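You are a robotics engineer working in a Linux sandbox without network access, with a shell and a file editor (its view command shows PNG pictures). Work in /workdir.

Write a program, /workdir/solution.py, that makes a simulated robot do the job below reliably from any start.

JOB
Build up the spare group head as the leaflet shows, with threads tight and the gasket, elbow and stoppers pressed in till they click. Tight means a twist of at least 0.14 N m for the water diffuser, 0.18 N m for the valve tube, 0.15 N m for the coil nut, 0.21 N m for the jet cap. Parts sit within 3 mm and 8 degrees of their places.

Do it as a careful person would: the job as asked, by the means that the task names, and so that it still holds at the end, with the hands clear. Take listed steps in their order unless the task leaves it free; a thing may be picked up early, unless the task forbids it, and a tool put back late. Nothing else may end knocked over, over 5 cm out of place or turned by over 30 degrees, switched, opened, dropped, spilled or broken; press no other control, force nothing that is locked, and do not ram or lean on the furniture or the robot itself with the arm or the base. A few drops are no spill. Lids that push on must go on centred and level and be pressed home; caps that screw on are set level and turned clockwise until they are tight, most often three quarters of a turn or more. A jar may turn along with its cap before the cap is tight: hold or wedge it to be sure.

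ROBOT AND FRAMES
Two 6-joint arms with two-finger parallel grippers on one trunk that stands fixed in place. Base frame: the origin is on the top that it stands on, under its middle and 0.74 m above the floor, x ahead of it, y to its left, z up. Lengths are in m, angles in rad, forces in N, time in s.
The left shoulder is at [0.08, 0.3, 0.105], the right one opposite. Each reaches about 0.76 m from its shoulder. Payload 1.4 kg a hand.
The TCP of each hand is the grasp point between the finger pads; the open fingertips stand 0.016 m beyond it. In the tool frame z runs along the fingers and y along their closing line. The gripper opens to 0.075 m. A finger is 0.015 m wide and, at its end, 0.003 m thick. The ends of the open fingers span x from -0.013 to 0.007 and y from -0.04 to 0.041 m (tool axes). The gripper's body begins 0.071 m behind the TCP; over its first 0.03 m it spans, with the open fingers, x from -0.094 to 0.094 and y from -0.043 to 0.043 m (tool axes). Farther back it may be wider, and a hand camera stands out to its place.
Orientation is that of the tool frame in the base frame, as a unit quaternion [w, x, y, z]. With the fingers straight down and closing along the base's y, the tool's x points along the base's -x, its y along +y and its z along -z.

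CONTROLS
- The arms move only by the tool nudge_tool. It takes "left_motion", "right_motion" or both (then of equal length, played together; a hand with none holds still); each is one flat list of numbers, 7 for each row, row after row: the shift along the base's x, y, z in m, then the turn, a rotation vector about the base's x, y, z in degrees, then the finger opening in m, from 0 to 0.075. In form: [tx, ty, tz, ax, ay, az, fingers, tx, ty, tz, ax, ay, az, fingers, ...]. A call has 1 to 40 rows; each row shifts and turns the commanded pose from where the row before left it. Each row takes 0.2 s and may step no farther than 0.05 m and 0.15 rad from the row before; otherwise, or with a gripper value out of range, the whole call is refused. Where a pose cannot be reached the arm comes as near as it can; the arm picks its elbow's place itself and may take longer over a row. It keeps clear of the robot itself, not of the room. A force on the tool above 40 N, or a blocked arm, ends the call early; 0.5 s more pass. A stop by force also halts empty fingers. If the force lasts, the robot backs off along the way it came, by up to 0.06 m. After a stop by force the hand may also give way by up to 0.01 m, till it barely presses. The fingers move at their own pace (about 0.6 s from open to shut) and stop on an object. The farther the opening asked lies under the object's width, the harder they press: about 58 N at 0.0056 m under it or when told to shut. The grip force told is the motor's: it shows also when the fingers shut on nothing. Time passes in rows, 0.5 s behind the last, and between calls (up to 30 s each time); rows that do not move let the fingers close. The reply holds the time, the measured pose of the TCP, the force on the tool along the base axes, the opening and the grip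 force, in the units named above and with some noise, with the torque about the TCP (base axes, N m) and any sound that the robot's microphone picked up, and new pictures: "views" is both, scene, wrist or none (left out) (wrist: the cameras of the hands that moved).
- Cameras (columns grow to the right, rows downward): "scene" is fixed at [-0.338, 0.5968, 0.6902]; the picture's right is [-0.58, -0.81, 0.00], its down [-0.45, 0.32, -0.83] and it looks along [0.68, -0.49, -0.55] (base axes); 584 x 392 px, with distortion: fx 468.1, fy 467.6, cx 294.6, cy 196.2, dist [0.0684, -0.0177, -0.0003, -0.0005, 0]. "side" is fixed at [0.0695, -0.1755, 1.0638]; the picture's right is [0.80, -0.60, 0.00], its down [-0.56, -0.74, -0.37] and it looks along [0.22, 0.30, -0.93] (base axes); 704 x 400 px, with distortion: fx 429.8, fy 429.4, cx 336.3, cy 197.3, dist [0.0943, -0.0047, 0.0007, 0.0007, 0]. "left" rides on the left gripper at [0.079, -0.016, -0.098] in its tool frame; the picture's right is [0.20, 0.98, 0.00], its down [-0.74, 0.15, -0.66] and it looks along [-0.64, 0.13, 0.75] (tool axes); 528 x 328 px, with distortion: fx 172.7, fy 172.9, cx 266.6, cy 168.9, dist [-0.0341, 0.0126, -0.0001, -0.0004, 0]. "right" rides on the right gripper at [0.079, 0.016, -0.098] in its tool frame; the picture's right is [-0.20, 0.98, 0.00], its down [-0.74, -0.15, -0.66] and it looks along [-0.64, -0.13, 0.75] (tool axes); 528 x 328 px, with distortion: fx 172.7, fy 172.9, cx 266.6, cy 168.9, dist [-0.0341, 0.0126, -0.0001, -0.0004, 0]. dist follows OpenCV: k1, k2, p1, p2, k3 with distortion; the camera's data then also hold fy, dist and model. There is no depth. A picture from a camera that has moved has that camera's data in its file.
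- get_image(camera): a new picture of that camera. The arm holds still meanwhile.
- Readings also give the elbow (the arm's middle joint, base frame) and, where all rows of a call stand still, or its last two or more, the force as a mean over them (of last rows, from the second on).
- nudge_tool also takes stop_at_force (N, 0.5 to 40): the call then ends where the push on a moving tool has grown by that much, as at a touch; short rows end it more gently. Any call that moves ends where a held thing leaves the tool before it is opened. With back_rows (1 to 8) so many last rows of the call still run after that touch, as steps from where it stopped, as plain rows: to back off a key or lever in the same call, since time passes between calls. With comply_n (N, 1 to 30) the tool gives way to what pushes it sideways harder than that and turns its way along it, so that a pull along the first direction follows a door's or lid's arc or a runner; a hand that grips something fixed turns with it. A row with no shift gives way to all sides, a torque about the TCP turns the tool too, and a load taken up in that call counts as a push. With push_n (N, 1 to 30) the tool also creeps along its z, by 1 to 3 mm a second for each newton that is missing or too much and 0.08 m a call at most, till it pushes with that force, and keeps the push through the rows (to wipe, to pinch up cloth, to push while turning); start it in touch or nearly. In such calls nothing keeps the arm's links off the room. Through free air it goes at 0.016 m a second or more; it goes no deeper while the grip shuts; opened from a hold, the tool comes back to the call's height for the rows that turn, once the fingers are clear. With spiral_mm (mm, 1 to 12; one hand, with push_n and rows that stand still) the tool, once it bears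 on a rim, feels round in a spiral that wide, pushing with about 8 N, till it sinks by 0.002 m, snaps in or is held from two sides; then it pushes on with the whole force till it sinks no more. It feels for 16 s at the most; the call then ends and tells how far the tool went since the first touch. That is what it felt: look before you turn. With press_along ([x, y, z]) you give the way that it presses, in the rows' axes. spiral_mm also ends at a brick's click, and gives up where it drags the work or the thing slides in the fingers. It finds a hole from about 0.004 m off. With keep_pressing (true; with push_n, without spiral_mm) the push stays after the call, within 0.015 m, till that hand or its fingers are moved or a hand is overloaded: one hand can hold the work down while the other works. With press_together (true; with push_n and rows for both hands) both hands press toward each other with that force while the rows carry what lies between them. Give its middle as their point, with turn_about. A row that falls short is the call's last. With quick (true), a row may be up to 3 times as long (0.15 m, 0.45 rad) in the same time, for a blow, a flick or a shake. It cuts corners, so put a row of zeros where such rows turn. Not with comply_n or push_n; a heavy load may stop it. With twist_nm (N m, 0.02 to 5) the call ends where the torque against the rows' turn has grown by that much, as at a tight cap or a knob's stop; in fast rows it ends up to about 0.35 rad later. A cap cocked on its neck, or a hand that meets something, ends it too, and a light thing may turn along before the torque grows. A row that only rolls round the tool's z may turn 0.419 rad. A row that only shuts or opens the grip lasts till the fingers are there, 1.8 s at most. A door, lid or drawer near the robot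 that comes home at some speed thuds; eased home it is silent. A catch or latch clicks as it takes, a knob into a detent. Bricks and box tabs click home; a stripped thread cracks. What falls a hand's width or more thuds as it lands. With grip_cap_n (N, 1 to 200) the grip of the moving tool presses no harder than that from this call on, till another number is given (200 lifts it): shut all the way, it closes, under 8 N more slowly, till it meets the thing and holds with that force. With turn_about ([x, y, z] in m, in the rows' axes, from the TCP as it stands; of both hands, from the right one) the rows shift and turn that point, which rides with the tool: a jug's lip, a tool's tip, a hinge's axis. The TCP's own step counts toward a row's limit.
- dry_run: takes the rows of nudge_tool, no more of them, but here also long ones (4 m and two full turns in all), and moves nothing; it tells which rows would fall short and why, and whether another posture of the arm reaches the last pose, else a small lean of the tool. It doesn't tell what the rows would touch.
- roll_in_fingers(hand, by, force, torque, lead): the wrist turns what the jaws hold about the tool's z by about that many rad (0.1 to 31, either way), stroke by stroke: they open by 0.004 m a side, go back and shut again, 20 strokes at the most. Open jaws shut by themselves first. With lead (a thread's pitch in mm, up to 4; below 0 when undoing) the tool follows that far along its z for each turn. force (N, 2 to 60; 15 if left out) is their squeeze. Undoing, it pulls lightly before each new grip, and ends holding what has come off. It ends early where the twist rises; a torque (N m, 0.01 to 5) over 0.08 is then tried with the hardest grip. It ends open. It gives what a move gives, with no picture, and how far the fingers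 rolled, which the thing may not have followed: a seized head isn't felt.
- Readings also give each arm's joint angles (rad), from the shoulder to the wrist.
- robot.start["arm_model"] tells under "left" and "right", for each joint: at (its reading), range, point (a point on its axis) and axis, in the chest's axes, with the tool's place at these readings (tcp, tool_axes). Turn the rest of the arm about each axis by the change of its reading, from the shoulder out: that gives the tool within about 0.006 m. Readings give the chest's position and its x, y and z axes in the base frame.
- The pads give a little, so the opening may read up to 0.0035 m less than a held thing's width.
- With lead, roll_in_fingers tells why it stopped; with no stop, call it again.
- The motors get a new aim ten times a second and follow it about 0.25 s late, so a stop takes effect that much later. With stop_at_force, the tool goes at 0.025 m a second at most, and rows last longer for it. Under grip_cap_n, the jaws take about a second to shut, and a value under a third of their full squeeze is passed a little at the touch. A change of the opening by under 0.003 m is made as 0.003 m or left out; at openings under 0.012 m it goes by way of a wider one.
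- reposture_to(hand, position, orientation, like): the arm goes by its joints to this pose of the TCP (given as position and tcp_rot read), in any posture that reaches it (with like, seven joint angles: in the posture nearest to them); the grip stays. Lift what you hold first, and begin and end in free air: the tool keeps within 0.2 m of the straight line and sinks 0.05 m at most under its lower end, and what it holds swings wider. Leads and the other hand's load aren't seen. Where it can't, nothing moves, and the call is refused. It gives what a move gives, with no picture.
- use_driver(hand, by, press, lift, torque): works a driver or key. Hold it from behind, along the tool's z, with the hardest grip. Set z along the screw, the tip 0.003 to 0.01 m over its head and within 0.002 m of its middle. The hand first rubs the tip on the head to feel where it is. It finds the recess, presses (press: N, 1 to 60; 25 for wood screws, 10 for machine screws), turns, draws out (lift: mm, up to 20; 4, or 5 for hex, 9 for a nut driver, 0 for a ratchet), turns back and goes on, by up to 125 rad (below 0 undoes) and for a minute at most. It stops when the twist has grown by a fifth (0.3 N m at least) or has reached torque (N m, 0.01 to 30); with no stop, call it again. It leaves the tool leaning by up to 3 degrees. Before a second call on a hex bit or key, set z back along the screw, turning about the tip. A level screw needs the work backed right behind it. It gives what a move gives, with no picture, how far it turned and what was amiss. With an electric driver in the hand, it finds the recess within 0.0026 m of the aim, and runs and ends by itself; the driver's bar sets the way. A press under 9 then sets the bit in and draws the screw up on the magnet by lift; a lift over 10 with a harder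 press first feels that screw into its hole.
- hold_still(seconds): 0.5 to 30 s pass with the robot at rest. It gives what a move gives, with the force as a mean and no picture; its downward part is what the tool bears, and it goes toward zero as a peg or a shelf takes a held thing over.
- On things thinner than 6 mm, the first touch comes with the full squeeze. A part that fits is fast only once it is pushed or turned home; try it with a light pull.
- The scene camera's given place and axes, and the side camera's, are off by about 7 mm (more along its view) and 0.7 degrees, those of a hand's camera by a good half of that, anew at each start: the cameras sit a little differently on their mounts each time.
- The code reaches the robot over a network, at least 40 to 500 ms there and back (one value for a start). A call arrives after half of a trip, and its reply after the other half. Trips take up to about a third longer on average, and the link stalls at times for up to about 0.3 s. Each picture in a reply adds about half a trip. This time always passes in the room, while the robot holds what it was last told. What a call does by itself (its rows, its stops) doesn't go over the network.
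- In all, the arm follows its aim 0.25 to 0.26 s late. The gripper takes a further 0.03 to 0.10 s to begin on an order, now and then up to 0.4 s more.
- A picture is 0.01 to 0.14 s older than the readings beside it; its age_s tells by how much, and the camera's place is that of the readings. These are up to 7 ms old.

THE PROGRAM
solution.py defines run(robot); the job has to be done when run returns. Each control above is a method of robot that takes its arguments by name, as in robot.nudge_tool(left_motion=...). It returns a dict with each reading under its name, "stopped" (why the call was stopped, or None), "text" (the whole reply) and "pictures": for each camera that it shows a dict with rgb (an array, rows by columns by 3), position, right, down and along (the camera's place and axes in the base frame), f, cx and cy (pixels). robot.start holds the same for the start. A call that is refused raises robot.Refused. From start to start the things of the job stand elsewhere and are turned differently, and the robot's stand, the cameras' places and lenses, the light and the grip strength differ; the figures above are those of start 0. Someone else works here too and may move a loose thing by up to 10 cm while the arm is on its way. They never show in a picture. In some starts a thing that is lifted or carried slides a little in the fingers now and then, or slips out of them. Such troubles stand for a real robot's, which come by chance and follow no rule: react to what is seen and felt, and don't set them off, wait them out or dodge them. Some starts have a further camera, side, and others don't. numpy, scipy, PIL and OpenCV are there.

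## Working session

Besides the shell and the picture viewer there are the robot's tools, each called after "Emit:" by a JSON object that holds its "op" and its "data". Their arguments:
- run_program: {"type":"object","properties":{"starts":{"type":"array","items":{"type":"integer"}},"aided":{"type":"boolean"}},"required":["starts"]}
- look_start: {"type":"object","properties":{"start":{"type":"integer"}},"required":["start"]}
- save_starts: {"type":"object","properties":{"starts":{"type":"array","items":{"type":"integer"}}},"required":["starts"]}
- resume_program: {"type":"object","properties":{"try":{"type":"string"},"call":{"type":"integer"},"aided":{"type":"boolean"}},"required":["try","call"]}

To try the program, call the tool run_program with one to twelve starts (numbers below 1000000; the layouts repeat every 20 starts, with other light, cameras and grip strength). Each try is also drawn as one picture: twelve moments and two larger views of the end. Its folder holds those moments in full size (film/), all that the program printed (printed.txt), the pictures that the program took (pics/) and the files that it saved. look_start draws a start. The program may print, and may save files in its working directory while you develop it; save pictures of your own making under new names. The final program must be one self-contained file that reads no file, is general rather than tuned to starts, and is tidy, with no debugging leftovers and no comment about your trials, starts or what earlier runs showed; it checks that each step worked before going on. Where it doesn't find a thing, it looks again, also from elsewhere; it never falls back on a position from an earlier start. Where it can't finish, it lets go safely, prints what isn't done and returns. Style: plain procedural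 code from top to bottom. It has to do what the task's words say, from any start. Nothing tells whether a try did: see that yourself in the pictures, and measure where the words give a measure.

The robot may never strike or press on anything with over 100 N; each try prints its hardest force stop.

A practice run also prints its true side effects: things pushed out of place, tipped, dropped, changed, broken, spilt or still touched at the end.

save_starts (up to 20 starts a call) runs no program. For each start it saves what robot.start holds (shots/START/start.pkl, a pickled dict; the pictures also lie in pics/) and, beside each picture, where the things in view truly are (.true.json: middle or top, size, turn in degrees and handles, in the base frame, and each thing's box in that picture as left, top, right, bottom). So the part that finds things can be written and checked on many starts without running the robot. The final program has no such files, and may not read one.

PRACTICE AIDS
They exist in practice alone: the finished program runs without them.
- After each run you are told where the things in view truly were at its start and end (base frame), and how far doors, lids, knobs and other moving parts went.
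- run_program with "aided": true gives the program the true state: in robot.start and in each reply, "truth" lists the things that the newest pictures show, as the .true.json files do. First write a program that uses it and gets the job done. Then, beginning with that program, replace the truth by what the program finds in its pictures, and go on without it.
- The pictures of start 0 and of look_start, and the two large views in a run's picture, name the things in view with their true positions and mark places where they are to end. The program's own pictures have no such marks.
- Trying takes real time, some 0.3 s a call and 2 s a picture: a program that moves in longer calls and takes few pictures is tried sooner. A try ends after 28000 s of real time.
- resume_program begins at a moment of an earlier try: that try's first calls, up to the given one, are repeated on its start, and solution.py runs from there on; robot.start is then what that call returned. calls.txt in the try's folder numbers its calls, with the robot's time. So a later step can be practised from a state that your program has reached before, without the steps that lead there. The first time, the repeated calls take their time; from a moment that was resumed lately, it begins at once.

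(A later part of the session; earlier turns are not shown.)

```bash
cd /workdir; cat dev/src/g_handling.py
```

```text
# ---------------------------------------------------------------- planning a carry

TOPPLE = 112


def lies(part):
    return abs(part.pose[2, 2]) < 0.7


def upturned(part):
    return part.pose[2, 2] <= -0.7


def is_thin(part):
    return height_of(part.name) < 4


def leans_for(part):
    """The angles between the fingers and the part's axis that are worth trying."""
    if upturned(part):
        return [side * lean for side in (1, -1) for lean in (140, 146, 152)]
    if lies(part):
        return [side * lean for side in (1, -1) for lean in (45, 50, 55, 60, 65, 70, 80, 90, 100, 115, 130)]
    return [0, 5, 10, 15, 20, 25, 30, 35, 40, -10, -20]


def grips(part, lean, lift, rolls=(0,)):
    """The tool's poses, in the part's frame, in which it may hold the part; rolled round its axis if it lies."""
    how, headings = part.how, np.arange(0, 360, 10)
    if lies(part):
        headings = bearing(part.pose[2, :2]) + np.add.outer([0, 180], rolls).ravel()
    elif how.turn == 180:
        headings = np.add.outer([90, 270], span(30, 15)).ravel()
    elif how.turn:
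        headings = np.arange(0, 360, how.turn) + 90
    return np.array([posture([0, 0, how.hold], heading, lean) @ at(0, aside, how.depth - TIP - lift)
                     for heading in headings for aside in {how.aside, -how.aside}])


def pick_strain(hand, part, poses):
    return strain(hand, poses, min(75, part.how.width + 9), 30)


def place_strain(hand, part, poses, rise):
    return strain(hand, at(z=4) @ poses, part.how.width + 5, rise)


def pick_costs(hand, part):
    """For each lean of the tool, the grips with which the hand can take the part, and their costs."""
    choices = []
    for lean in leans_for(part):
        for lift in (0, 1.5, 3, 4.5):
            holds = grips(part, lean, lift, span(24, 8))
            cost = pick_strain(hand, part, part.pose @ holds) + 2 * lift
            if part.how.keyed:
                cost += np.abs([wrap(yaw_of(hold) - 90, part.how.turn) for hold in holds]) / 4
            usable = np.flatnonzero(np.isfinite(cost)) if part.how.keyed else np.argsort(cost)[:1]
            choices += [(cost[index], holds[index]) for index in usable if np.isfinite(cost[index])]
            if np.isfinite(cost.min()):
                break
    return sorted(choices, key=lambda choice: choice[0])


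def tipped_under(name, tilt, hold):
    """A part's pose on a level top, tipped by this angle and spun so that the grip is above it."""
    return resting(name, tilt) @ at(yaw=-bearing(hold[:2, 2]))


def plan_carry(part, targets, rise, onward=0):
    """The least awkward way to take the part to one of the targets, coming down on it from this height.
    An upturned part is tipped only so far that it falls on its side there."""
    best = SimpleNamespace(cost=np.inf)
    for hand in job.hands:
        map_room(hand, part)
        for pick, hold in pick_costs(hand, part):
            if pick < best.cost:
                ends = targets @ inv(on_its_side(part.name)) @ tipped_under(part.name, TOPPLE, hold) if upturned(part) else targets
                cost = pick + place_strain(hand, part, ends @ hold, rise) + onward
                if cost.min() < best.cost:
                    best = SimpleNamespace(cost=cost.min(), hand=hand, hold=hold, target=ends[cost.argmin()])
    return best


def seats(part):
    """The poses in which the fingers may leave the part on the head."""
    how = part.how
    return np.array([body_pose("head") @ how.seat @ at(z=how.drop, yaw=yaw) for yaw in range(0, 1 if how.keyed else 360, 10)])


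def approach_of(how):
    """From how high above the place where it is let go a part is brought down on the head."""
    return how.entry - how.seat[2, 3] - how.drop + 3


def resting_places(part, level):
    """Poses on the bare table, well clear of everything, for a part that rests at the origin in the level pose."""
    map_room(job.hands[0], part)
    places = grid(np.arange(150, 420, 25), np.arange(-300, 301, 25), [0])
    room = cv2.distanceTransform(((job.heights[0] == 0) & job.bare).astype("u1"), cv2.DIST_L2, 3) * CELL
    places = places[nearest(room, cells(places)) > girth_of(part.name) + 18]
    return np.array([at(*place, yaw) @ level for place in places for yaw in range(0, 360, 20)]).reshape(-1, 4, 4)


def plan_relay(part):
    """A carry to a place on the table from which the part can then be fitted."""
    middle = middle_of(part)
    level = on_its_side(part.name) if upturned(part) else at(-middle[0], -middle[1], -support(middle)) @ part.pose
    later, poses = SimpleNamespace(how=part.how, pose=level), resting_places(part, level)
    onward = np.full(len(poses), np.inf)
    for hand, lean in itertools.product(job.hands if len(poses) else [], leans_for(later)):
        map_room(hand, part)
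        for hold in grips(later, lean, 3 if is_thin(part) else 1.5)[:None if lies(later) or part.how.keyed else 1]:
            fitting = place_strain(hand, part, seats(part) @ hold, approach_of(part.how) + 8).min()
            if fitting < np.inf:
                onward = np.minimum(onward, fitting + pick_strain(hand, part, poses @ hold))
    plan = plan_carry(part, poses[onward < np.inf], 30, onward[onward < np.inf]) if np.isfinite(onward).any() else None
    if plan is None or plan.cost == np.inf:
        part.pose = None
        raise Trouble("neither arm can bring the %s to the head" % part.name)
    return plan


# ---------------------------------------------------------------- picking up and putting down

def refit(view, part, guess):
    """Fits a resting part in a close picture; it may have shifted and turned."""
    view.blockers = loose(part) + rims()
    found = polish([view], part.name, guess, 4)
    if found.match < 0.35:
        farther = polish([view], part.name, guess, 10)
        found = farther if farther.match > found.match + 0.15 else found
    found.turn = np.degrees(untwist(found.pose @ inv(guess))[5])
    found.pose = at(*found.pose[:3, 3], found.turn) @ frame(guess[:3, :3], 0)
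    return found


def sight_part(view, part):
    """Fits a resting part at the height at which the same picture shows the tray or the head."""
    body = max(BODIES, key=lambda body: in_sight(view, body))
    view.blockers = loose(part)
    shift = observe(view, body) if in_sight(view, body) > 0.1 else None
    place = part.pose[:3, 3]
    return refit(view, part, part.pose if shift is None else at(*moved(shift, place) - place) @ part.pose)


def vote_yaw(view, part, pose):
    """Adds this picture's say on how a keyed part is turned to that of the earlier ones. Returns the correction."""
    yaws, shifts, merits = span(12, 1), [at(*shift) for shift in grid(span(1, 0.5), span(1, 0.5))], []
    for yaw in yaws:
        turned = pose @ at(yaw=yaw)
        total, count = scores([view], SHAPES[part.name], turned, turned @ shifts, 1)
        merits.append((total - count / 10).max())
    part.votes += np.maximum(merits - np.max(merits), -10)
    best = round(np.average(yaws, weights=np.exp(part.votes / 3)))
    part.votes = np.roll(part.votes, -best)
    return at(yaw=best)


def tips_over_foot(part, tool, width):
    """How far the fingertips are above the part's lowest point."""
    tips = [[x, side * width / 2, z] for x, z in ((0, TIP), (7, 10), (-7, 7.4)) for side in (1, -1)]
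    return moved(tool, tips)[:, 2].min() - min(moved(part.pose, rim_points(solid))[:, 2].min() for solid in SHAPES[part.name])


def come_down(hand, goal):
    """Brings the open fingers down round a part without leaning on anything."""
    move(hand, goal, pace=5)
    settle(hand, goal, 0.7, 3)
    lower(hand, goal, 2, 7)


def feel_top(hand, part, hold):
    """Stands the open fingertips on the top beside a low part, which tells its true height, and centres them on it.
    They stay on the top only if the part is thin."""
    for again in range(4):
        lower(hand, raised(part.pose @ hold, -12), 4, 7.5)
        view = look(hand)
        gap = tips_over_foot(part, view.tool, view.width)
        perched = gap > 5.5 and again < 3
        part.pose = raised(part.pose, 0 if perched else gap)
        found = refit(view, part, part.pose)
        DEBUG(view, part, found, "feel %.1f" % gap)  #dev
        part.pose = found.pose if found.match > 0.2 else part.pose
        goal = part.pose @ hold
        if is_thin(part) and not perched and norm((goal - view.tool)[:2, 3]) < (1.5, 2, 2.5, 99)[again]:
            break
        above = raised(goal, max(0, height_over(hand, goal)) + 5)
        move(hand, raised(where(hand), 5), above, pace=6)
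        settle(hand, above, 0.7, 3)
        if not is_thin(part) and not perched:
            come_down(hand, goal)
            break


def holds_part(hand, part):
    return part.how.width - 5 < opening(hand) < part.how.width * 1.16 + 2


def pick_up(hand, part, hold):
    """Takes the part. Returns False without touching it if it lies otherwise than the grip was planned for."""
    how = part.how
    travel(hand, raised(part.pose @ hold, 32), min(75, how.width + 12))
    note_sag(hand)
    view = look(hand, raised(part.pose @ hold, 32), pace=8)
    found = sight_part(view, part)
    DEBUG(view, part, found, "pick")  #dev
    trusted, part.seen_closely = part.seen_closely, False
    if found.match < 0.2 and not trusted:
        part.pose = None
        raise Trouble("the %s is not where it was" % part.name)
    shifted = norm(found.pose[:3, 3] - part.pose[:3, 3])
    part.pose = found.pose if found.match > 0.1 else part.pose
    if found.match > 0.2 and (abs(found.turn) > 15 or shifted > 9):
        return False
    if how.keyed:
        part.votes = np.zeros(25)
        part.pose = part.pose @ vote_yaw(view, part, part.pose)
    goal = raised(part.pose @ hold, -part.deeper)
    settle(hand, raised(goal, 12), 0.7, 3)
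    on_peg = is_thin(part) and part.pose[2, 3] > support(middle_of(part)) + 6
    if tips_over_foot(part, goal, how.width) < 4 and not on_peg and (is_thin(part) or tilt_of(part.pose) > 45):
        feel_top(hand, part, hold)
    else:
        come_down(hand, goal)
    view = look(hand, width=0, rest=8, grip_cap_n=how.squeeze)
    note("  gripped", job.robot.n, round(opening(hand), 1), job.reply[hand.name + "_grasp_force"], (where(hand)[:3, 3] - goal[:3, 3]).round(1))  #dev
    if not holds_part(hand, part):
        part.deeper = min(part.deeper + 1.5, 3) * on_peg
        part.pose = part.pose if part.deeper else None
        raise Trouble("the fingers missed the %s" % part.name)
    guess = view.tool @ at(0, (inv(hold) - inv(view.tool) @ part.pose)[1, 3], 0) @ inv(view.tool) @ part.pose
    if how.keyed:
        guess = guess @ vote_yaw(view, part, guess)
    held = carry_twist(inv(guess) @ frame(view.tool[:3, :3], guess[:3, 3]))
    found = fit([view], SHAPES[part.name], guess, held @ spread(0.8, 0.2, 0.3, 0.2, 0.5, (4 if how.turn == 60 else 0.5)) @ held.T)
    DEBUG(view, part, found, "low")  #dev
    hand.held, part.grip, part.pose, part.handled = part, inv(view.tool) @ found.pose, None, True
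    part.askew = False
    view = new_view(hand, withdraw(hand, 32, rest=2, views="wrist"))
    if found.match < 0.2:
        part.grip = inv(view.tool) @ best_shift(view, part, view.tool @ part.grip, span(7, 0.5))
    see_load(hand, view)
    return True


def best_shift(view, part, pose, aheads, slides=()):
    """The pose of a gripped part, shifted along the pads or down them if the picture clearly shows it there."""
    ahead = at(yaw=yaw_of(view.tool))[:3, 0]
    shifts = [way * ahead for way in np.r_[0, aheads]] + [[0, 0, -slide] for slide in slides]
    total, count = scores([view], SHAPES[part.name], pose, [at(*shift) @ pose for shift in shifts])
    merits = total / (count + 10)
    DEBUG(view, part, SimpleNamespace(pose=pose, match=merits[0], count=count[0]), "%s %s:%.2f" % ("held" if len(slides) else "shut", np.round([np.dot(shifts[merits.argmax()], ahead), shifts[merits.argmax()][2]], 1), merits.max()))  #dev
    return at(*shifts[merits.argmax()]) @ pose if merits.max() > np.clip(0.25, merits[0] + 0.1, merits[0] + 0.18) else pose


def see_load(hand, view):
    """Checks that the part is still in the fingers, and follows it if it sits otherwise in them than believed."""
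    part = hand.held
    if not holds_part(hand, part):
        raise Trouble("the %s has slipped out" % part.name)
    pose = best_shift(view, part, view.tool @ part.grip, np.arange(-1.5, 3.6, 0.5), np.arange(2, 12, 0.5))
    part.grip = inv(view.tool) @ (pose @ vote_yaw(view, part, pose) if part.how.keyed else pose)


def see_tilt(hand, view):
    """Checks that a ring has not tipped in the fingers."""
    part = hand.held
    middle, tilts = at(*moved(part.grip, [0, 0, part.how.hold])), span(63, 9)
    holds = [middle @ twist([0, 0, 0, 0, np.radians(tilt), 0]) @ inv(middle) @ part.grip for tilt in tilts]
    view.blockers = [([solid for solid in built() if solid.radius < 11], body_pose("head"))]
    merits = [fit([view], SHAPES[part.name], view.tool @ hold, spread(1, 1, 1, 1, 1, 0.01)).match for hold in holds]
    note("  tilts", np.round(merits, 2), true_local(part.name))  #dev
    if abs(tilts[np.argmax(merits)]) > 25 and max(merits) > merits[len(tilts) // 2] + 0.1:
        part.grip, part.askew = holds[np.argmax(merits)], True
        raise Trouble("the %s has tipped in the fingers" % part.name)


def release(hand, by=8):
    """Takes the strain off and opens the fingers; a little higher up if they have no room to open."""
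    part, width = hand.held, opening(hand)
    for again in range(3):
        if again:
            play(hand, [], 0, rest=4)
        relax(hand)
        if again:
            settle(hand, raised(where(hand), 3.5), 1, 3)
        part.pose, hand.held = where(hand) @ part.grip, None
        part.last = middle_of(part)
        play(hand, [], min(75, width + by), rest=3)
        note("  open", job.robot.n, round(opening(hand) - width, 1), true_local(part.name))  #dev
        if opening(hand) > width + 4 or part.clicked:
            break


def put_down(hand, pose):
    part = hand.held
    see_load(hand, new_view(hand, travel(hand, raised(pose, 32) @ inv(part.grip), rest=2, views="wrist")))
    settle(hand, raised(pose, 12) @ inv(part.grip), 1, 3)
    lower(hand, raised(pose, -5) @ inv(part.grip))
    release(hand, 20)
    part.pose = at(*part.pose[:2, 3] - pose[:2, 3]) @ pose if tilt_of(pose) < 30 else None
    withdraw(hand, 35)


def set_aside(hand):
    """Puts the held part down on the table, upright if the arm can manage that."""
    part, hold = hand.held, inv(hand.held.grip)
    for tilt in (0, 90, TOPPLE, 180):
        level = SimpleNamespace(name=part.name, pose=tipped_under(part.name, tilt, hold))
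        poses = resting_places(part, raised(level.pose, max(0, -tips_over_foot(level, level.pose @ hold, opening(hand)))))
        map_room(hand, part)
        cost = place_strain(hand, part, poses @ hold, 30) + norm(poses[:, :3, 3] - where(hand)[:3, 3], axis=1) / 50
        if np.isfinite(cost).any():
            put_down(hand, poses[cost.argmin()])
            part.pose = None
            return
    raise Trouble("there is no place to put the %s down" % part.name)


# ---------------------------------------------------------------- fitting

WIGGLES = [5.5, 7.5, 9, 10.5, 12, 13.5, 15]


def line_up(hand, seat):
    """Brings the held part over its seat, which is given in the head's frame. Returns the tool's goal on the seat."""
    part, rise = hand.held, approach_of(hand.held.how)
    goal = body_pose("head") @ seat @ inv(part.grip)
    travel(hand, in_reach(hand, raised(goal, rise + 14)))
    for height in (rise + 14, rise + 1):
        note_sag(hand)
        view = look(hand, in_reach(hand, raised(goal, height)), pace=8)
        see_load(hand, view)
        view.blockers = [(SHAPES[part.name], view.tool @ part.grip)] + loose()
        goal = sight_head(view) @ seat @ inv(part.grip)
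    settle(hand, raised(goal, rise), 0.5)
    note("  over", job.robot.n, true_local(part.name))  #dev
    return goal


def push(hand, goal, most, lowest=-7):
    """Bears down until something clicks, the force is this great or the tool this low. Tells whether it clicked."""
    clicks = job.clicks
    for _ in range(25):
        sink(hand, goal, 5)
        note("  push", job.robot.n, (where(hand)[:3, 3] - goal[:3, 3]).round(1), force(hand), true_local(job.current.name))  #dev
        if job.clicks > clicks or norm(force(hand)) > most or height_over(hand, goal) < lowest:
            break
    return job.clicks > clicks


def work_down(hand, goal):
    """Lowers the held part lightly, circling ever wider wherever it is held up. Returns the goal beneath it."""
    part, spot, heights = hand.held, goal, [np.inf]
    how, stage, most_lag = part.how, *((2.5, 4) if is_thin(part) else (4, 5))
    entry = approach_of(how) - 3
    ease_down(hand, raised(goal, entry + 3))
    while len(heights) <= len(WIGGLES):
        if height_over(hand, goal) > entry + 4:
            ease_down(hand, raised(goal, entry + 3))
        lower(hand, raised(spot, 0 if how.press else -3), stage, most_lag)
        height, beneath = height_over(hand, goal), at(*(where(hand) - goal)[:2, 3]) @ goal
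        note("  held up", job.robot.n, (where(hand)[:3, 3] - goal[:3, 3]).round(1), "lag %.1f" % lag(hand)[2], true_local(part.name))  #dev
        if not holds_part(hand, part):
            raise Trouble("the %s has slipped out" % part.name)
        jiggled = len(heights) > 2 and norm((beneath - goal)[:2, 3]) < max(5.5, girth_of(part.name) * is_thin(part))
        caught = how.snug and len(heights) > 1 and height < min(heights[1], entry + 0.5) - 1.2
        if caught or height < how.slack + part.deeper + how.jiggle * jiggled:
            return beneath
        spot = beneath if len(heights) > 1 and height < min(heights[-1] - 1, entry + 1) else spot
        heights = [height] if height < heights[0] - 3 else heights + [height]
        wiggle(hand, WIGGLES[min(len(heights), len(WIGGLES)) - 1])
    raise Trouble("the %s does not go on" % part.name)


def insert(hand, seat):
    """Brings the held part on its seat, pushes it home if it is a tight fit, and lets it go."""
    part, clicks = hand.held, job.clicks
    goal = work_down(hand, line_up(hand, seat))
    if part.how.snug:
        push(hand, goal, 24, 1)
    elif part.how.press == 0 and job.clicks == clicks:
        most, slack = (33, 2.5) if tilt_of(part.grip) > 142 else (18, 4)
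        if not push(hand, goal, most) and height_over(hand, goal) > slack:
            raise Trouble("the %s does not go in" % part.name)
    if is_thin(part):
        see_tilt(hand, look(hand))
    part.placed, part.clicked, part.turned = True, job.clicks > clicks, 0
    release(hand)


def on_seat(views, part):
    """How well the pictures show the part on its seat, and at which height above it they show it best."""
    shape, seat = SHAPES[part.name], body_pose("head") @ part.how.seat
    seat = seat @ at(yaw=yaw_of(inv(seat) @ part.pose))
    rises, shifts, merits = np.arange(-2, part.how.entry - part.how.seat[2, 3] + 3), grid([-1, 0, 1], [-1, 0, 1]), []
    for view in views:
        view.blockers = [(built(), body_pose("head"))]
    for rise in rises:
        total, count = scores(views, shape, raised(seat, rise), [at(*shift, rise) @ seat for shift in shifts])
        merits.append((total / (count + 10) - 0.03 * norm(shifts, axis=1)).max())
    note("  hue", hue(views, part.name, seat[None]))  #dev
    best, seated = np.argmax(merits), np.max(np.array(merits)[rises < part.how.drop + 4])
    [DEBUG(view, part, SimpleNamespace(pose=raised(seat, rises[best]), match=merits[best], count=0), "insp %d" % rises[best]) for view in views[-2:]]  #dev
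    note("  inspect", np.round(merits[:14], 2), true_local(part.name))  #dev
    return SimpleNamespace(seated=seated, match=merits[best], pose=raised(seat, rises[best]),
                           merit=seated + 0.35 * hue(views, part.name, seat[None])[0])


def inspect(part, views):
    """Checks that a part that was let go sits on its seat, with more pictures if these leave a doubt."""
    place = moved(body_pose("head") @ part.how.seat, [0, 0, height_of(part.name) / 2])
    for view in views:
        view.blockers = [(SHAPES[part.name], body_pose("head") @ part.how.seat)] + loose(part)
        view.camera = inv(sight_head(view) @ inv(body_pose("head"))) @ view.camera
    found = on_seat(views, part)
    if found.seated > 0.2 and found.merit > LIKELY and found.match < found.seated + 0.1:
        return
    more = look_around([place], (-60, 60))
    for view in more:
        view.camera = inv(sight_head(view) @ inv(body_pose("head"))) @ view.camera
    found = on_seat(views + more, part)
    if found.match > max(0.25, found.seated + 0.1):
        part.placed, part.pose = False, found.pose
        raise Trouble("the %s sits too high" % part.name)
    elsewhere = candidates(views + more, part, place, 130)[:1] if found.match < 0.2 else []
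    note("  elsewhere", round(found.merit, 2), [(one.pose[:3, 3].round(), round(one.merit, 2)) for one in elsewhere])  #dev
    if found.merit < 0.27 or any(one.merit > SURE for one in elsewhere):
        part.placed, part.pose = False, None
        part.last = next((one.pose[:3, 3] for one in elsewhere if one.merit > LIKELY), place)
        raise Trouble("the %s has fallen off" % part.name)


def sweep(hand, part, width):
    """How far the hand can turn a part on the head clockwise in one stroke, and the pose to begin in."""
    best, how = SimpleNamespace(worth=0, stroke=0), part.how
    map_room(hand, part)
    for lean in (0, 10, 20, 30):
        poses = np.array([at(*part.pose[:3, 3]) @ posture([0, 0, how.hold], -heading, lean) @ at(z=how.depth - TIP)
                          for heading in range(0, 360, 5)])
        roll = np.degrees(solve_arm(hand, poses)[:, 5])
        free = np.isfinite(strain(hand, at(z=3) @ poses, width, 0)) & (np.abs(roll) < 110)
        for first in np.flatnonzero(free):
            stroke = 5 * (np.roll(free, -first).argmin() - 1)
            if stroke - 2 * lean > best.worth:
                best = SimpleNamespace(worth=stroke - 2 * lean, stroke=stroke, start=poses[first])
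        if best.stroke >= 60:
            break
    return best


def room_to_turn(hand, part, width):
    plan = sweep(hand, part, width)
    if plan.stroke < 15:
        raise Trouble("there is no room to turn the %s" % part.name)
    return plan


def turning(hand, place, angles, lead=0):
    """The commands that turn the tool clockwise about an upright axis, sinking by the lead for each degree."""
    read_true = read_pose(hand) @ inv(where(hand))
    pivot = moved(read_true, place) - offset(hand)[:3]
    return [at(*pivot - [0, 0, lead * angle]) @ frame(rotation(-np.radians(angle) * read_true[:3, 2]), 0) @ at(*-pivot) @ hand.aim
            for angle in angles]


def tighten(hand, place, aim):
    """Turns on in small steps as long as the part resists, up to this torque. Returns the most that it withstood."""
    felt = [0]
    for count in range(14):
        felt.append(play(hand, turning(hand, place, [2]), rest=1)[hand.name + "_wrist_torque"][2])
        if sum(felt[-3:]) / 3 > aim or count > 4 and max(felt[-2:]) < 0.17:
            break
    note("  tighten", np.round(felt, 2), true_local(job.current.name), true_local("solenoid coil") + true_local("valve tube") if job.current.name == "coil nut" else "")  #dev
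    return np.convolve(felt, np.ones(3) / 3).max()


def stroke(hand, part, angle):
    """Grips the part and turns it by this angle, slowly near the thread's end. Tells whether it has come tight."""
    how, heading = part.how, yaw_of(where(hand))
    play(hand, [], 0, rest=5, grip_cap_n=200)
    if not holds_part(hand, part):
        part.misses += 1
        raise Trouble("the fingers missed the %s" % part.name)
    fast = np.clip(how.thread - 130 - part.turned, 0, angle) // 20 * 20
    poses = turning(hand, part.pose[:3, 3], [*np.arange(20, fast + 1, 20), *np.arange(fast + 4, angle + 1, 4)],
                    how.drop / how.thread)
    reply = play(hand, [raised(pose, -1.5 * (part.turned < 300)) for pose in poses], twist_nm=0.17)
    note("  stroke", job.robot.n, hand.name, round(part.turned), angle, (where(hand)[:3, 3] - part.pose[:3, 3]).round(1), round(opening(hand), 1), job.reply[hand.name + "_wrist_torque"], true_local(part.name), true_local("solenoid coil") if part.name == "coil nut" else "")  #dev
    tight = reply["stopped"] and tighten(hand, part.pose[:3, 3], how.torque + how.spare) > how.torque + min(how.spare, 0.13)
    part.turned += max(20, (heading - yaw_of(where(hand)) + 60) % 360 - 60)
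    if reply["stopped"]:
        relax(hand)
    play(hand, [], how.width + 12, rest=2)
    return tight


def hover(part, rise, width):
    """Brings the open hand that has most room to turn over a part on the head. Returns it, and the seat as it sees it."""
    seat = body_pose("head") @ part.how.seat
    part.pose = raised(seat, rise)
    hand = max(job.hands, key=lambda hand: sweep(hand, part, width).worth - norm(where(hand)[:3, 3] - seat[:3, 3]) / 10)
    above = max(25, part.how.entry - part.how.seat[2, 3] - rise + 8)
    goal = in_reach(hand, raised(room_to_turn(hand, part, width).start, above))
    view = new_view(hand, travel(hand, goal, width, rest=2, views="wrist"))
    view.blockers = [(SHAPES[part.name], part.pose)] + loose(part)
    seat = sight_head(view) @ part.how.seat
    part.pose = raised(seat, rise)
    settle(hand, in_reach(hand, raised(room_to_turn(hand, part, width).start, 12)), 1, 2)
    return hand, seat


def centre(part):
    """Shuts the fingers on a ring and its seat, which is just as wide, from two sides, so that it drops over the boss."""
    width = part.how.width + 16
    hand, seat = hover(part, 0, width)
    plan, pivot = room_to_turn(hand, part, width), at(*seat[:3, 3])
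    for angle in (0, 90) if plan.stroke >= 90 else (0, plan.stroke) * 2:
        goal = pivot @ at(yaw=-angle) @ inv(pivot) @ plan.start
        swivel(hand, raised(goal, 1))
        settle(hand, goal, 1, 3)
        play(hand, [], 0, rest=6, grip_cap_n=25)
        note("  centre", job.robot.n, angle, round(opening(hand), 1), true_local(part.name))  #dev
        play(hand, [], width, rest=3)
    note("  centred", true_local(part.name))  #dev
    return hand


def screw(part):
    """Turns a part that sits on its thread clockwise, stroke by stroke, until it is tight. Returns the hand."""
    how, width, lead = part.how, part.how.width + 12, part.how.drop / part.how.thread
    last, stalls = max(how.thread, part.turned) + 600, 0
    hand, seat = hover(part, max(0, how.drop - lead * part.turned), width)
    while part.turned < last:
        part.pose = raised(seat, max(0, how.drop - lead * part.turned))
        plan = room_to_turn(hand, part, width)
        swivel(hand, raised(plan.start, 1))
        settle(hand, plan.start, 1, 3)
        stalls = stalls + 1 if stroke(hand, part, plan.stroke) else 0
        if stalls > (0 if part.turned > how.thread - 100 else 2):
            note("  tight after", round(part.turned))  #dev
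            return hand
    raise Trouble("the %s did not come tight" % part.name)


def press(part):
    """Pushes a part that lies on its seat home with the fingertips, from up to three sides. Returns the hand."""
    how, choices, tried = part.how, [], []
    top = how.seat @ at(z=height_of(part.name))
    for hand, lean in itertools.product(job.hands, (0, 10, 20, 30)):
        map_room(hand, part)
        poses = np.array([top @ posture([0, 0, 0], heading, lean) @ at(z=-TIP) for heading in range(0, 360, 10)])
        cost = strain(hand, at(z=12) @ body_pose("head") @ poses, how.press, 20) + 2 * parked(hand) + lean / 3
        choices += [(one, hand, pose) for one, pose in zip(cost, poses) if one < np.inf]
    for _, hand, pose in sorted(choices, key=lambda choice: choice[0]):
        if all(abs(wrap(yaw_of(pose) - heading, 180)) > 50 for heading in tried):
            tried.append(yaw_of(pose))
            view = new_view(hand, travel(hand, raised(body_pose("head") @ pose, 30), max(how.press, 40), rest=2, views="wrist"))
            view.blockers = [(SHAPES[part.name], part.pose)] + loose(part)
            goal = sight_head(view) @ pose
            play(hand, [], how.press, rest=3)
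            settle(hand, raised(goal, 14))
            part.clicked = push(hand, goal, 22 if how.snug else 33)
            home = part.clicked or how.snug and height_over(hand, goal) < 2.5
            withdraw(hand, 15)
            if home:
                return hand
    raise Trouble("the %s did not go home" % part.name)
```

```bash
cd /workdir; cat dev/src/c_arms.py dev/src/b_things.py
```

```text
# ---------------------------------------------------------------- arms
# job.state holds what is learnt from the pictures, with its covariance in job.doubt. For each arm: the
# errors of the six joint readings, of the base's place and of the tool's length, and a twist of the
# camera on its mount. For the head and each tray: x, y and yaw.

JOINTS = [0, 1, 3, 4, 5, 6]
ELBOW_RANGE = np.radians([26, 156])
MOST_SAG, MOST_STEERING = np.array([15, 15, 14, 0.05, 0.05, 0.05]), np.array([3.5, 3.5, 0, 0.05, 0.05, 0.05])
LEFT_CAMERA = frame(Rotation.from_rotvec([-34.36, -27.96, 74.70], degrees=True).as_matrix(), [79.9, -16.1, -102.4])


def new_hand(name, index):
    model, side = job.reply["arm_model"][name], 1 - 2 * index
    chest = np.array(job.reply["chest position"])
    axes = np.array(model["axis"])[JOINTS]
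    tool_axes = Rotation.from_matrix(np.array(model["tool_axes"]).T).as_matrix()
    hand = SimpleNamespace(
        name=name, side=side, zero=np.array(model["at"])[JOINTS], limits=np.array(model["range"])[JOINTS],
        pivots=1000 * (np.array(model["point"])[JOINTS] + chest), axes=axes / norm(axes, axis=1)[:, None],
        home=frame(tool_axes, 1000 * (model["tcp"] + chest)),
        camera=np.diag([1, side, 1, 1]) @ LEFT_CAMERA @ np.diag([side, 1, 1, 1]),
        errors=slice(16 * index, 16 * index + 10), mount=slice(16 * index + 10, 16 * index + 16), held=None,
        tint=None, sag=np.zeros(6), balked=[])
    hand.limits[2] = ELBOW_RANGE
    hand.base = hand.pivots[0, :2]
    centre = hand.pivots[5] + hand.axes[5] * ((hand.pivots[4] - hand.pivots[5]) @ hand.axes[5])
    hand.wrist = moved(inv(hand.home), centre)
    hand.links = norm(np.diff([*hand.pivots[1:4], centre], axis=0), axis=1)
    hand.shape_at_zero = arm_shape(hand, hand.home[None])[0][0]
    hand.aim, hand.width = read_pose(hand), opening(hand)
    return hand


def read_pose(hand):
    turn = Rotation.from_quat(np.roll(job.reply[hand.name + "_tcp_rot"], -1))
    return frame(turn.as_matrix(), 1000 * np.array(job.reply[hand.name + "_position"]))


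def read_angles(hand):
    return np.array(job.reply[hand.name + "_joint angles"])[JOINTS]


def opening(hand):
    return 1000 * job.reply[hand.name + "_width"]


def force(hand):
    return np.array(job.reply[hand.name + "_wrist_force"])


def chain(hand, angles):
    """The tool's pose at these joint angles, and each joint's twist."""
    pose, pivots, axes = np.eye(4), [], []
    for pivot, axis, angle in zip(hand.pivots, hand.axes, angles - hand.zero):
        pivots.append(moved(pose, pivot))
        axes.append(pose[:3, :3] @ axis)
        turn = rotation(axis * angle)
        pose = pose @ frame(turn, pivot - turn @ pivot)
    return pose @ hand.home, np.c_[np.cross(pivots, axes), axes].T


def arm_shape(hand, poses):
    """For tool poses: the six joints' angles in the arm's own terms, and points on the wrist's motors."""
    tool_x, tool_z = poses[:, :3, 0], poses[:, :3, 2]
    centre = poses[:, :3, :3] @ hand.wrist + poses[:, :3, 3]
    swing = np.arctan2(centre[:, 1] - hand.base[1], centre[:, 0] - hand.base[0])
    out, up = np.c_[np.cos(swing), np.sin(swing), 0 * swing], np.array([0, 0, 1])
    pitch = np.arctan2((tool_z * out).sum(1), -tool_z[:, 2])
    bend = np.arcsin(np.clip((tool_z * np.cross(up, out)).sum(1), -1, 1))
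    ahead = out * np.cos(pitch)[:, None] + up * np.sin(pitch)[:, None]
    roll = np.arctan2((np.cross(ahead, -tool_x) * tool_z).sum(1), -(ahead * tool_x).sum(1))
    down = np.cross(ahead, np.cross(out, up))
    elbow_end = centre - hand.links[2] * down
    reach = ((elbow_end - [*hand.base, 0]) * out).sum(1) - norm(hand.pivots[1, :2] - hand.base)
    rise = elbow_end[:, 2] - hand.pivots[1, 2]
    upper, fore, chord = hand.links[0], hand.links[1], np.hypot(reach, rise)
    lift = np.arctan2(rise, reach) + np.arccos(np.clip((upper ** 2 + chord ** 2 - fore ** 2) / (2 * upper * chord), -1, 1))
    fold = np.arccos(np.clip((chord ** 2 - upper ** 2 - fore ** 2) / (2 * upper * fore), -1, 1))
    angles = np.c_[swing * hand.axes[0, 2], -lift, fold, lift - fold - pitch, bend * hand.axes[4, 0],
                   -roll * hand.axes[5, 2]]
    return angles, centre[:, None] + WRIST_HULL @ np.stack([ahead, np.cross(up, out), down], 1)


def own_room(hand, poses, angles):
    """How far the gripper and its camera stay from the arm's own base and upper arm, and from those of the parked one."""
    swing, lift = angles[:, 0] * hand.axes[0, 2], -angles[:, 1]
    upper = np.c_[np.cos(swing) * np.cos(lift), np.sin(swing) * np.cos(lift), np.sin(lift)]
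    shoulder = np.c_[hand.base + 20 * np.c_[np.cos(swing), np.sin(swing)], np.full(len(poses), hand.pivots[1, 2])]
    columns = [[*hand.base, z] for z in (20, 65)] + [[*partner(hand).base, z] for z in range(20, 350, 55)]
    arms = np.array([shoulder + length * upper for length in range(0, 250, 40)] + [0 * upper + point for point in columns])
    return np.min([norm(arms - (poses @ point)[:, :3], axis=2).min(0) - least
                   for point, least in (([-30, 0, -60, 1], 129), ([90, -16 * hand.side, -120, 1], 60))], axis=0)


def solve_arm(hand, goals):
    """The joint readings at which the tool truly has these poses."""
    errors = job.state[hand.errors]
    angles = arm_shape(hand, at(*-errors[6:9]) @ np.reshape(goals, (-1, 4, 4)) @ at(z=-errors[9]))[0]
    return angles - hand.shape_at_zero + hand.zero - errors[:6]


def reach_margin(hand, goals):
    """How many degrees the tightest joint stays from its limit."""
    angles = solve_arm(hand, goals)
    return np.degrees(np.minimum(angles - hand.limits[:, 0], hand.limits[:, 1] - angles).min(1))


def true_pose(hand, pose, angles):
    errors = job.state[hand.errors]
    bent = chain(hand, angles + errors[:6])[0] @ inv(chain(hand, angles)[0])
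    return at(*errors[6:9]) @ bent @ pose @ at(z=errors[9])


def where(hand):
    return true_pose(hand, read_pose(hand), read_angles(hand))


def as_read(hand, goal):
    """What the readings will say when the tool truly has this pose."""
    errors, angles = job.state[hand.errors], solve_arm(hand, goal)[0]
    bent = chain(hand, angles + errors[:6])[0] @ inv(chain(hand, angles)[0])
    return inv(bent) @ at(*-errors[6:9]) @ goal @ at(z=-errors[9])


# ---------------------------------------------------------------- motion

def command(control, **arguments):
    reply = getattr(job.robot, control)(**arguments)
    job.reply = {**job.reply, **reply}
    job.clicks += "snap" in reply["text"] or "click" in reply["text"]
    return reply


def steps(hand, start, goal, pace, roll=8):
    """Poses along a straight line; the wrist rolls the way that its joint allows."""
    radials = [bearing(pose[:2, 3] - hand.base) for pose in (start, goal)]
    first, last = (radial + wrap(yaw_of(pose) - radial) for radial, pose in zip(radials, (start, goal)))
    level = at(yaw=-first) @ start
    tilt = untwist(inv(level) @ at(yaw=-last) @ goal) * [0, 0, 0, 1, 1, 1]
    shift = goal[:3, 3] - start[:3, 3]
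    roll = min(roll, pace / 2)
    count = int(max(norm(shift) / pace, (abs(last - first) + np.degrees(norm(tilt))) / roll)) + 1
    return [frame((at(yaw=first + share * (last - first)) @ level @ twist(share * tilt))[:3, :3],
                  start[:3, 3] + share * shift) for share in np.arange(1, count + 1) / count]


def glide(hand, start, goal, pace):
    """True poses from start to goal, with all joints turning evenly."""
    errors = job.state[hand.errors]
    first, last = solve_arm(hand, [start, goal]) + errors[:6]
    count = int(max(norm((goal - start)[:3, 3]) / pace, np.degrees(norm(last - first)) / (pace / 3.5))) + 1
    between = np.linspace(first, last, count + 1)[1:-1]
    return [at(*errors[6:9]) @ chain(hand, angles)[0] @ at(z=errors[9]) for angles in between] + [goal]


def split(start, goal):
    """Poses from start to goal that are no farther apart than a row may step."""
    shift, turn = goal[:3, 3] - start[:3, 3], untwist(goal @ inv(start))[3:]
    rolls = norm(np.cross(turn, start[:3, 2])) < 0.015 and norm(shift) < 1.7
    count = int(max(norm(shift) / 49, norm(turn) / (0.41 if rolls else 0.148))) + 1
    return [frame(rotation(share * turn) @ start[:3, :3], start[:3, 3] + share * shift)
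            for share in np.arange(1, count + 1) / count]


def play(hand, poses, width=None, rest=0, **options):
    """Leads the commanded pose through these poses, given as they will be read."""
    width = hand.width if width is None else float(np.clip(width, 0, 75))
    poses = [hand.aim, *poses]
    poses = [pose for start, goal in zip(poses, poses[1:]) for pose in split(start, goal)] + poses[-1:] * rest
    views = options.pop("views", "none")
    for first in range(0, len(poses), 40):
        batch, rows = poses[first:first + 40], []
        for start, goal in zip([hand.aim, *batch], batch):
            rows += [*(goal[:3, 3] - start[:3, 3]) / 1000, *np.degrees(untwist(goal @ inv(start))[3:]), width / 1000]
        reply = command("nudge_tool", views=views if first + 40 >= len(poses) else "none",
                        **{hand.name + "_motion": [float(number) for number in rows]}, **options)
        hand.aim, hand.width = batch[-1], width
        if reply["stopped"] or "out of reach" in reply["text"]:
            hand.aim, hand.sag = read_pose(hand), np.zeros(6)
            hand.balked += [where(hand)] * ("robot's body" in reply["text"])
            if "left the tool" in reply["text"] or "twist_nm" not in options:
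                raise Trouble(reply["stopped"] or "the %s arm fell short" % hand.name)
            break
    return reply


def offset(hand):
    """How far the tool stands off its command: a shift and a turn."""
    now = read_pose(hand)
    return np.r_[now[:3, 3] - hand.aim[:3, 3], untwist(now @ inv(hand.aim))[3:]]


def lag(hand):
    """How far the tool stands off its command because something holds it back."""
    return offset(hand) - hand.sag


def note_sag(hand):
    """Notes how far the soft joints let the tool hang off its command in free air."""
    hand.sag = np.clip(offset(hand), -MOST_SAG, MOST_SAG)


def order(hand, goal, sag):
    """The command that brings the tool to this true pose."""
    goal = as_read(hand, goal)
    return frame(rotation(-sag[3:]) @ goal[:3, :3], goal[:3, 3] - sag[:3])


def move(hand, *goals, pace=30, roll=8, **options):
    """Goes through these true poses in straight lines."""
    poses = [hand.aim]
    for goal in goals:
        poses += steps(hand, poses[-1], order(hand, goal, hand.sag), pace, roll)
    return play(hand, poses[1:], **options)


def swivel(hand, goal):
    """Turns the open hand round what stands between its fingers."""
    move(hand, *steps(hand, where(hand), goal, 44, 20), pace=48, roll=24)


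def settle(hand, goal, within=0.5, tries=4):
    """Corrects the tool's pose in free air until it is this near to the goal."""
    for _ in range(tries):
        miss = untwist(inv(where(hand)) @ goal)
        if norm(miss[:3]) < within and np.degrees(norm(miss[3:])) < 2 * within:
            break
        note_sag(hand)
        move(hand, goal, pace=8)


def sink(hand, goal, by):
    """Lowers the command, and steers the tool back over the goal as far as that takes little force."""
    aim = order(hand, goal, hand.sag + np.clip(lag(hand), -MOST_STEERING, MOST_STEERING))
    aim[2, 3] = hand.aim[2, 3] - by
    play(hand, steps(hand, hand.aim, aim, 2.5))


def height_over(hand, goal):
    return where(hand)[2, 3] - goal[2, 3]


def lower(hand, goal, stage=4, most_lag=6):
    """Goes down to the goal by stages, until the tool is there or is held up."""
    for _ in range(40):
        if height_over(hand, goal) < 0.7 or lag(hand)[2] > most_lag or force(hand)[2] > 18:
            break
        sink(hand, goal, np.clip(height_over(hand, goal), 2, stage))
        note("  low", job.robot.n, (where(hand)[:3, 3] - goal[:3, 3]).round(1), "lag %.1f" % lag(hand)[2], force(hand), true_local(job.current.name))  #dev


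def ease_down(hand, goal):
    """Lowers the tool through free air, and counts what it then lags behind as the joints' friction."""
    lower(hand, goal, 4, 11)
    if height_over(hand, goal) < 0.7:
        hand.sag[2] += max(0, lag(hand)[2] - 2)


def wiggle(hand, radius):
    """Circles the command out to this radius and back, so that a part that bears lightly on a rim slides off it."""
    sizes = radius * np.minimum(1, 1.5 * np.sin(np.linspace(0, np.pi, 22)[1:]))
    play(hand, [at(*moved(at(yaw=45 * count), [size, 0, 0])) @ hand.aim for count, size in enumerate(sizes)])


def relax(hand):
    """Stops pushing on whatever the tool touches."""
    move(hand, where(hand), pace=6)


def raised(pose, by):
    return at(z=by) @ pose


def in_reach(hand, pose):
    """The pose, with the fingers leaning away from the arm's base and turned as little as brings it within reach."""
    pivot = at(*pose[:3, 3], bearing(pose[:2, 3] - hand.base))
    poses = [pivot @ twist(np.radians([0, 0, 0, 0, -lean, turn])) @ inv(pivot) @ pose
             for lean, turn in grid(range(0, 21, 2), [0, 5, -5])]
    return poses[np.argmax(np.minimum(reach_margin(hand, poses), 2.5))]


def withdraw(hand, by, **options):
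    return move(hand, in_reach(hand, raised(where(hand), by)), pace=10, **options)
# ---------------------------------------------------------------- the things

FINGER_EDGES = [([6.81, 3.54, 8.71], [7.24, 7.61, -15.58]), ([7.24, 7.61, -15.58], [7.25, 22.5, -51.9]),
                ([-6.63, -0.51, 7.3], [-46.63, 2.01, -36.04])]
FINGER_HULLS = [[[7, 0, 10], [7, 3.3, 10], [0, 0, 15], [-7, -0.5, 7.4], [-7, 3, 7.4], [7, 7.6, -16], [7, 0, -16]],
                [[7, 0, -16], [7, 7.6, -16], [-7, -0.5, 7.4], [-7, 3, 7.4], [7, 27, -62], [7, 28, -75], [7, 0, -75],
                 [-47, 1, -36], [-89, 2, -67], [-59, 24, -67]]]
GRIPPER_HULL = grid([-93, 9], [-62, 62], [-65, -145])
WRIST_HULL = np.vstack([grid([40, 66, 92], [-32, 32], [0]), grid([40, 66, 92], [-16, 16], [28]), grid([-35, 35], [-42, 42], [-74])])
TIP = 15


def rounded_box(half_x, half_y, corner):
    angles = np.radians([0, 45, 90])
    quarter = np.c_[half_x - corner + corner * np.cos(angles), half_y - corner + corner * np.sin(angles)]
    return np.vstack([quarter, quarter[::-1] * [-1, 1], -quarter, quarter[::-1] * [1, -1]])


BOWL, VALVE, JET, BLOCK = -72.3, 7.7, 64.2, 109.8
FLOOR = 6
ROBOT = [disc(55, 0, 500, "", 0, 10), disc(48, 0, 160, "", 0, 60, 300), disc(48, 0, 160, "", 0, 60, -300)]
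PARKED, UPPER_ARM = [disc(95, 0, 400, "")], [disc(70, 0, 400, "")]
TRAY, TAPER = [prism(rounded_box(95.5, 116.1, 10), 0, 15, "")], 4.5
RIM = [box(-95, 95, y - 1, y + 1, FLOOR, 14, "") for y in (-114.5, 114.5)] + [
    box(x - 1, x + 1, -115, 115, FLOOR, 14, "") for x in (-94, 94)]
HEAD = [box(-125, 125, -58, 58, 0, 8.7), disc(45.7, 41, 47.5, "tsh", 37, BOWL), disc(44, 9, 41, "", 0, BOWL),
        box(-30, 96.6, -20, 20, 9, 40, ""), box(96.6, 122.8, -48.5, 48.5, 9, 43.9, "t"),
        disc(5.5, 43.8, 43.9, "t", 0, BLOCK, 32.5), disc(5.5, 43.8, 43.9, "t", 0, BLOCK, -32.5),
        disc(25.1, 41, 44.4, "t", 0, BOWL), disc(3.5, 44.4, 54.3, "ts", 0, BOWL),
        disc(13.8, 40, 48.3, "tbs", 0, VALVE), disc(8.3, 48.3, 56, "tsh", 6.5, VALVE),
        disc(14.8, 40, 48.3, "tbs", 0, JET), disc(10.1, 48.3, 54, "tsh", 9.1, JET)]
SHAPES = {
    "water diffuser": [disc(14.6, 0, 12, "tbsh", 4.4)],
    "shower cup": [disc(27.8, 1.5, 20, "ts"), disc(30, 0, 1.5, "b")],
    "blue gasket": [disc(36.5, 0, 8, "tbh", 29)],
    "flow jet": [hexagon(10.1, 9, 20.8), disc(3.9, 0, 9, "bs"), hexagon(8.3, 20.8, 22, "t")],
    "jet strainer": [disc(7.8, 0, 22)],
    "copper ring": [disc(14.9, 0, 2, "tbh", 11.7)],
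    "jet cap": [hexagon(29.2, 0, 22, "bs"), disc(12.8, 22, 26.2, "t"), disc(10.2, 0, 0.1, "b")],
    "valve seal": [disc(14.1, 0, 3, "tbh", 9.9)],
    "valve plunger": [disc(5.4, 0, 28)],
    "valve tube": [hexagon(25.4, 0, 10), disc(7.9, 10, 44.3, "ts"), disc(4.9, 44.3, 56, ""), disc(4.1, 56, 69, "ts")],
    "solenoid coil": [box(-17, 17, -17.8, 17.8, 0, 36, "tbsh", 8.3), box(-3, 3, -28.2, -18, 9, 10, "t"),
                      box(4.8, 11.4, -28.2, -18, 19.5, 20.5, "t"), box(-11.4, -4.8, -28.2, -18, 19.5, 20.5, "t")],
    "coil washer": [disc(11.9, 0, 2, "tbh", 5.6)],
    "coil nut": [disc(12.1, 0, 10, "tbsh", 5.3)],
    "drain elbow": [disc(6.5, 17.3, 21, "t"), disc(8.5, 9.6, 17.3, "bs"), disc(8.5, 0, 9.1, "bs"), spout(3.6, 7, 22, 14.5)],
    "red stopper": [disc(8.4, 7, 20), disc(4.7, 0, 7, "bs")]}
PLAIN, BRASS = (-0.11, 0.07), (-0.23, -0.42)
TINTS = {"water diffuser": BRASS, "flow jet": BRASS, "valve tube": BRASS, "coil nut": BRASS,
         "blue gasket": (0.2, 0.37), "copper ring": (-0.35, -0.08), "red stopper": (-0.74, 0.03), "jet cap": (-0.17, 0)}
PEG_TOP = 18
TOP_HEAVY = ["flow jet", "jet cap", "red stopper"]


def step(name, x, y, z, entry, slack, width, hold, depth, turn=0, squeeze=40, keyed=False, torque=0, turns=3,
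         press=None, aside=0, drop=0, collar=False, snug=False, spare=0.26, yaw=0, jiggle=0):
    """A step of the leaflet.

    The part ends with its foot at x, y, z on the head. It first meets the head at the height entry. The fingers bring
    it to drop above its end, and may let it go slack above that, or jiggle higher still if jiggling does not lower it.
    They take it where it is width wide, hold above its foot, aside from its axis and depth behind their tips, at any
    heading or at multiples of turn.
    A keyed part has a set heading, yaw. A thread is turned to its torque and spare more. A push fit is pressed with the
    fingertips press apart; it clicks unless it is merely snug. A collar lies round a boss on a base of its own width."""
    return SimpleNamespace(name=name, seat=at(x, y, z, yaw), entry=entry, slack=slack, width=width, hold=hold, depth=depth,
                           turn=turn, squeeze=squeeze, keyed=keyed, torque=torque, thread=360 * turns, press=press,
                           aside=aside, drop=drop, collar=collar, snug=snug, spare=spare, jiggle=jiggle)


LEAFLET = [
    step("water diffuser", BOWL, 0, 44.4, 54.5, 3, 29.2, 7, 4.5, torque=0.14, drop=3.75),
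    step("shower cup", BOWL, 0, 40, 56.5, 3, 56, 13, 6, squeeze=9),
    step("blue gasket", BOWL, 0, 41, 60, 2.5, 7.5, 6.5, 1.5, squeeze=9, press=62, aside=32.8, drop=15.5),
    step("flow jet", JET, 0, 40, 54, 1.7, 10.3, 18.5, 3.5, turn=60, jiggle=2.8),
    step("jet strainer", JET, 0, 48, 62, 2.3, 15.6, 17, 5, squeeze=25, jiggle=1.7),
    step("copper ring", JET, 0, 48.3, 70, 9, 29.8, 1, 3.5, squeeze=25, collar=True),
    step("jet cap", JET, 0, 50.3, 70, 2, 29, 13, 8, turn=60, torque=0.21, drop=3.75, jiggle=1.5),
    step("valve seal", VALVE, 0, 48.3, 56, 3.2, 28.2, 1.5, 3.5, squeeze=60, collar=True, snug=True, press=21.5),
    step("valve plunger", VALVE, 0, 48, 56, 2, 10.8, 23, 6, jiggle=2.5),
    step("valve tube", VALVE, 0, 51, 76, 3, 25, 6, 4, turn=60, torque=0.18, drop=3.75),
    # Tightening the nut takes the coil along clockwise, so it is set a little the other way.
    step("solenoid coil", VALVE, 0, 61, 120, 5, 35, 29, 8, turn=90, keyed=True, yaw=6.1),
    step("coil washer", VALVE, 0, 97, 120, 4, 23.8, 1, 3.5, drop=3, jiggle=7),
    step("coil nut", VALVE, 0, 98.3, 120, 3, 24.2, 7.5, 4, torque=0.15, turns=6, drop=9, spare=0.1),
    step("drain elbow", VALVE, 0, 110, 120, 5, 16.4, 14.5, 7, turn=180, squeeze=60, keyed=True, press=0),
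    step("red stopper", BLOCK, 32.5, 37, 44, 3.8, 16.8, 16.5, 5, squeeze=60, press=0, jiggle=1.7),
    step("red stopper", BLOCK, -32.5, 37, 44, 3.8, 16.8, 16.5, 5, squeeze=60, press=0, jiggle=1.7)]
BY_SIZE = [["blue gasket", "shower cup", "solenoid coil"],
           ["valve seal", "water diffuser", "coil washer", "coil nut", "copper ring", "red stopper", "valve tube"],
           ["jet cap", "jet strainer", "drain elbow"], ["valve plunger", "flow jet"]]
```

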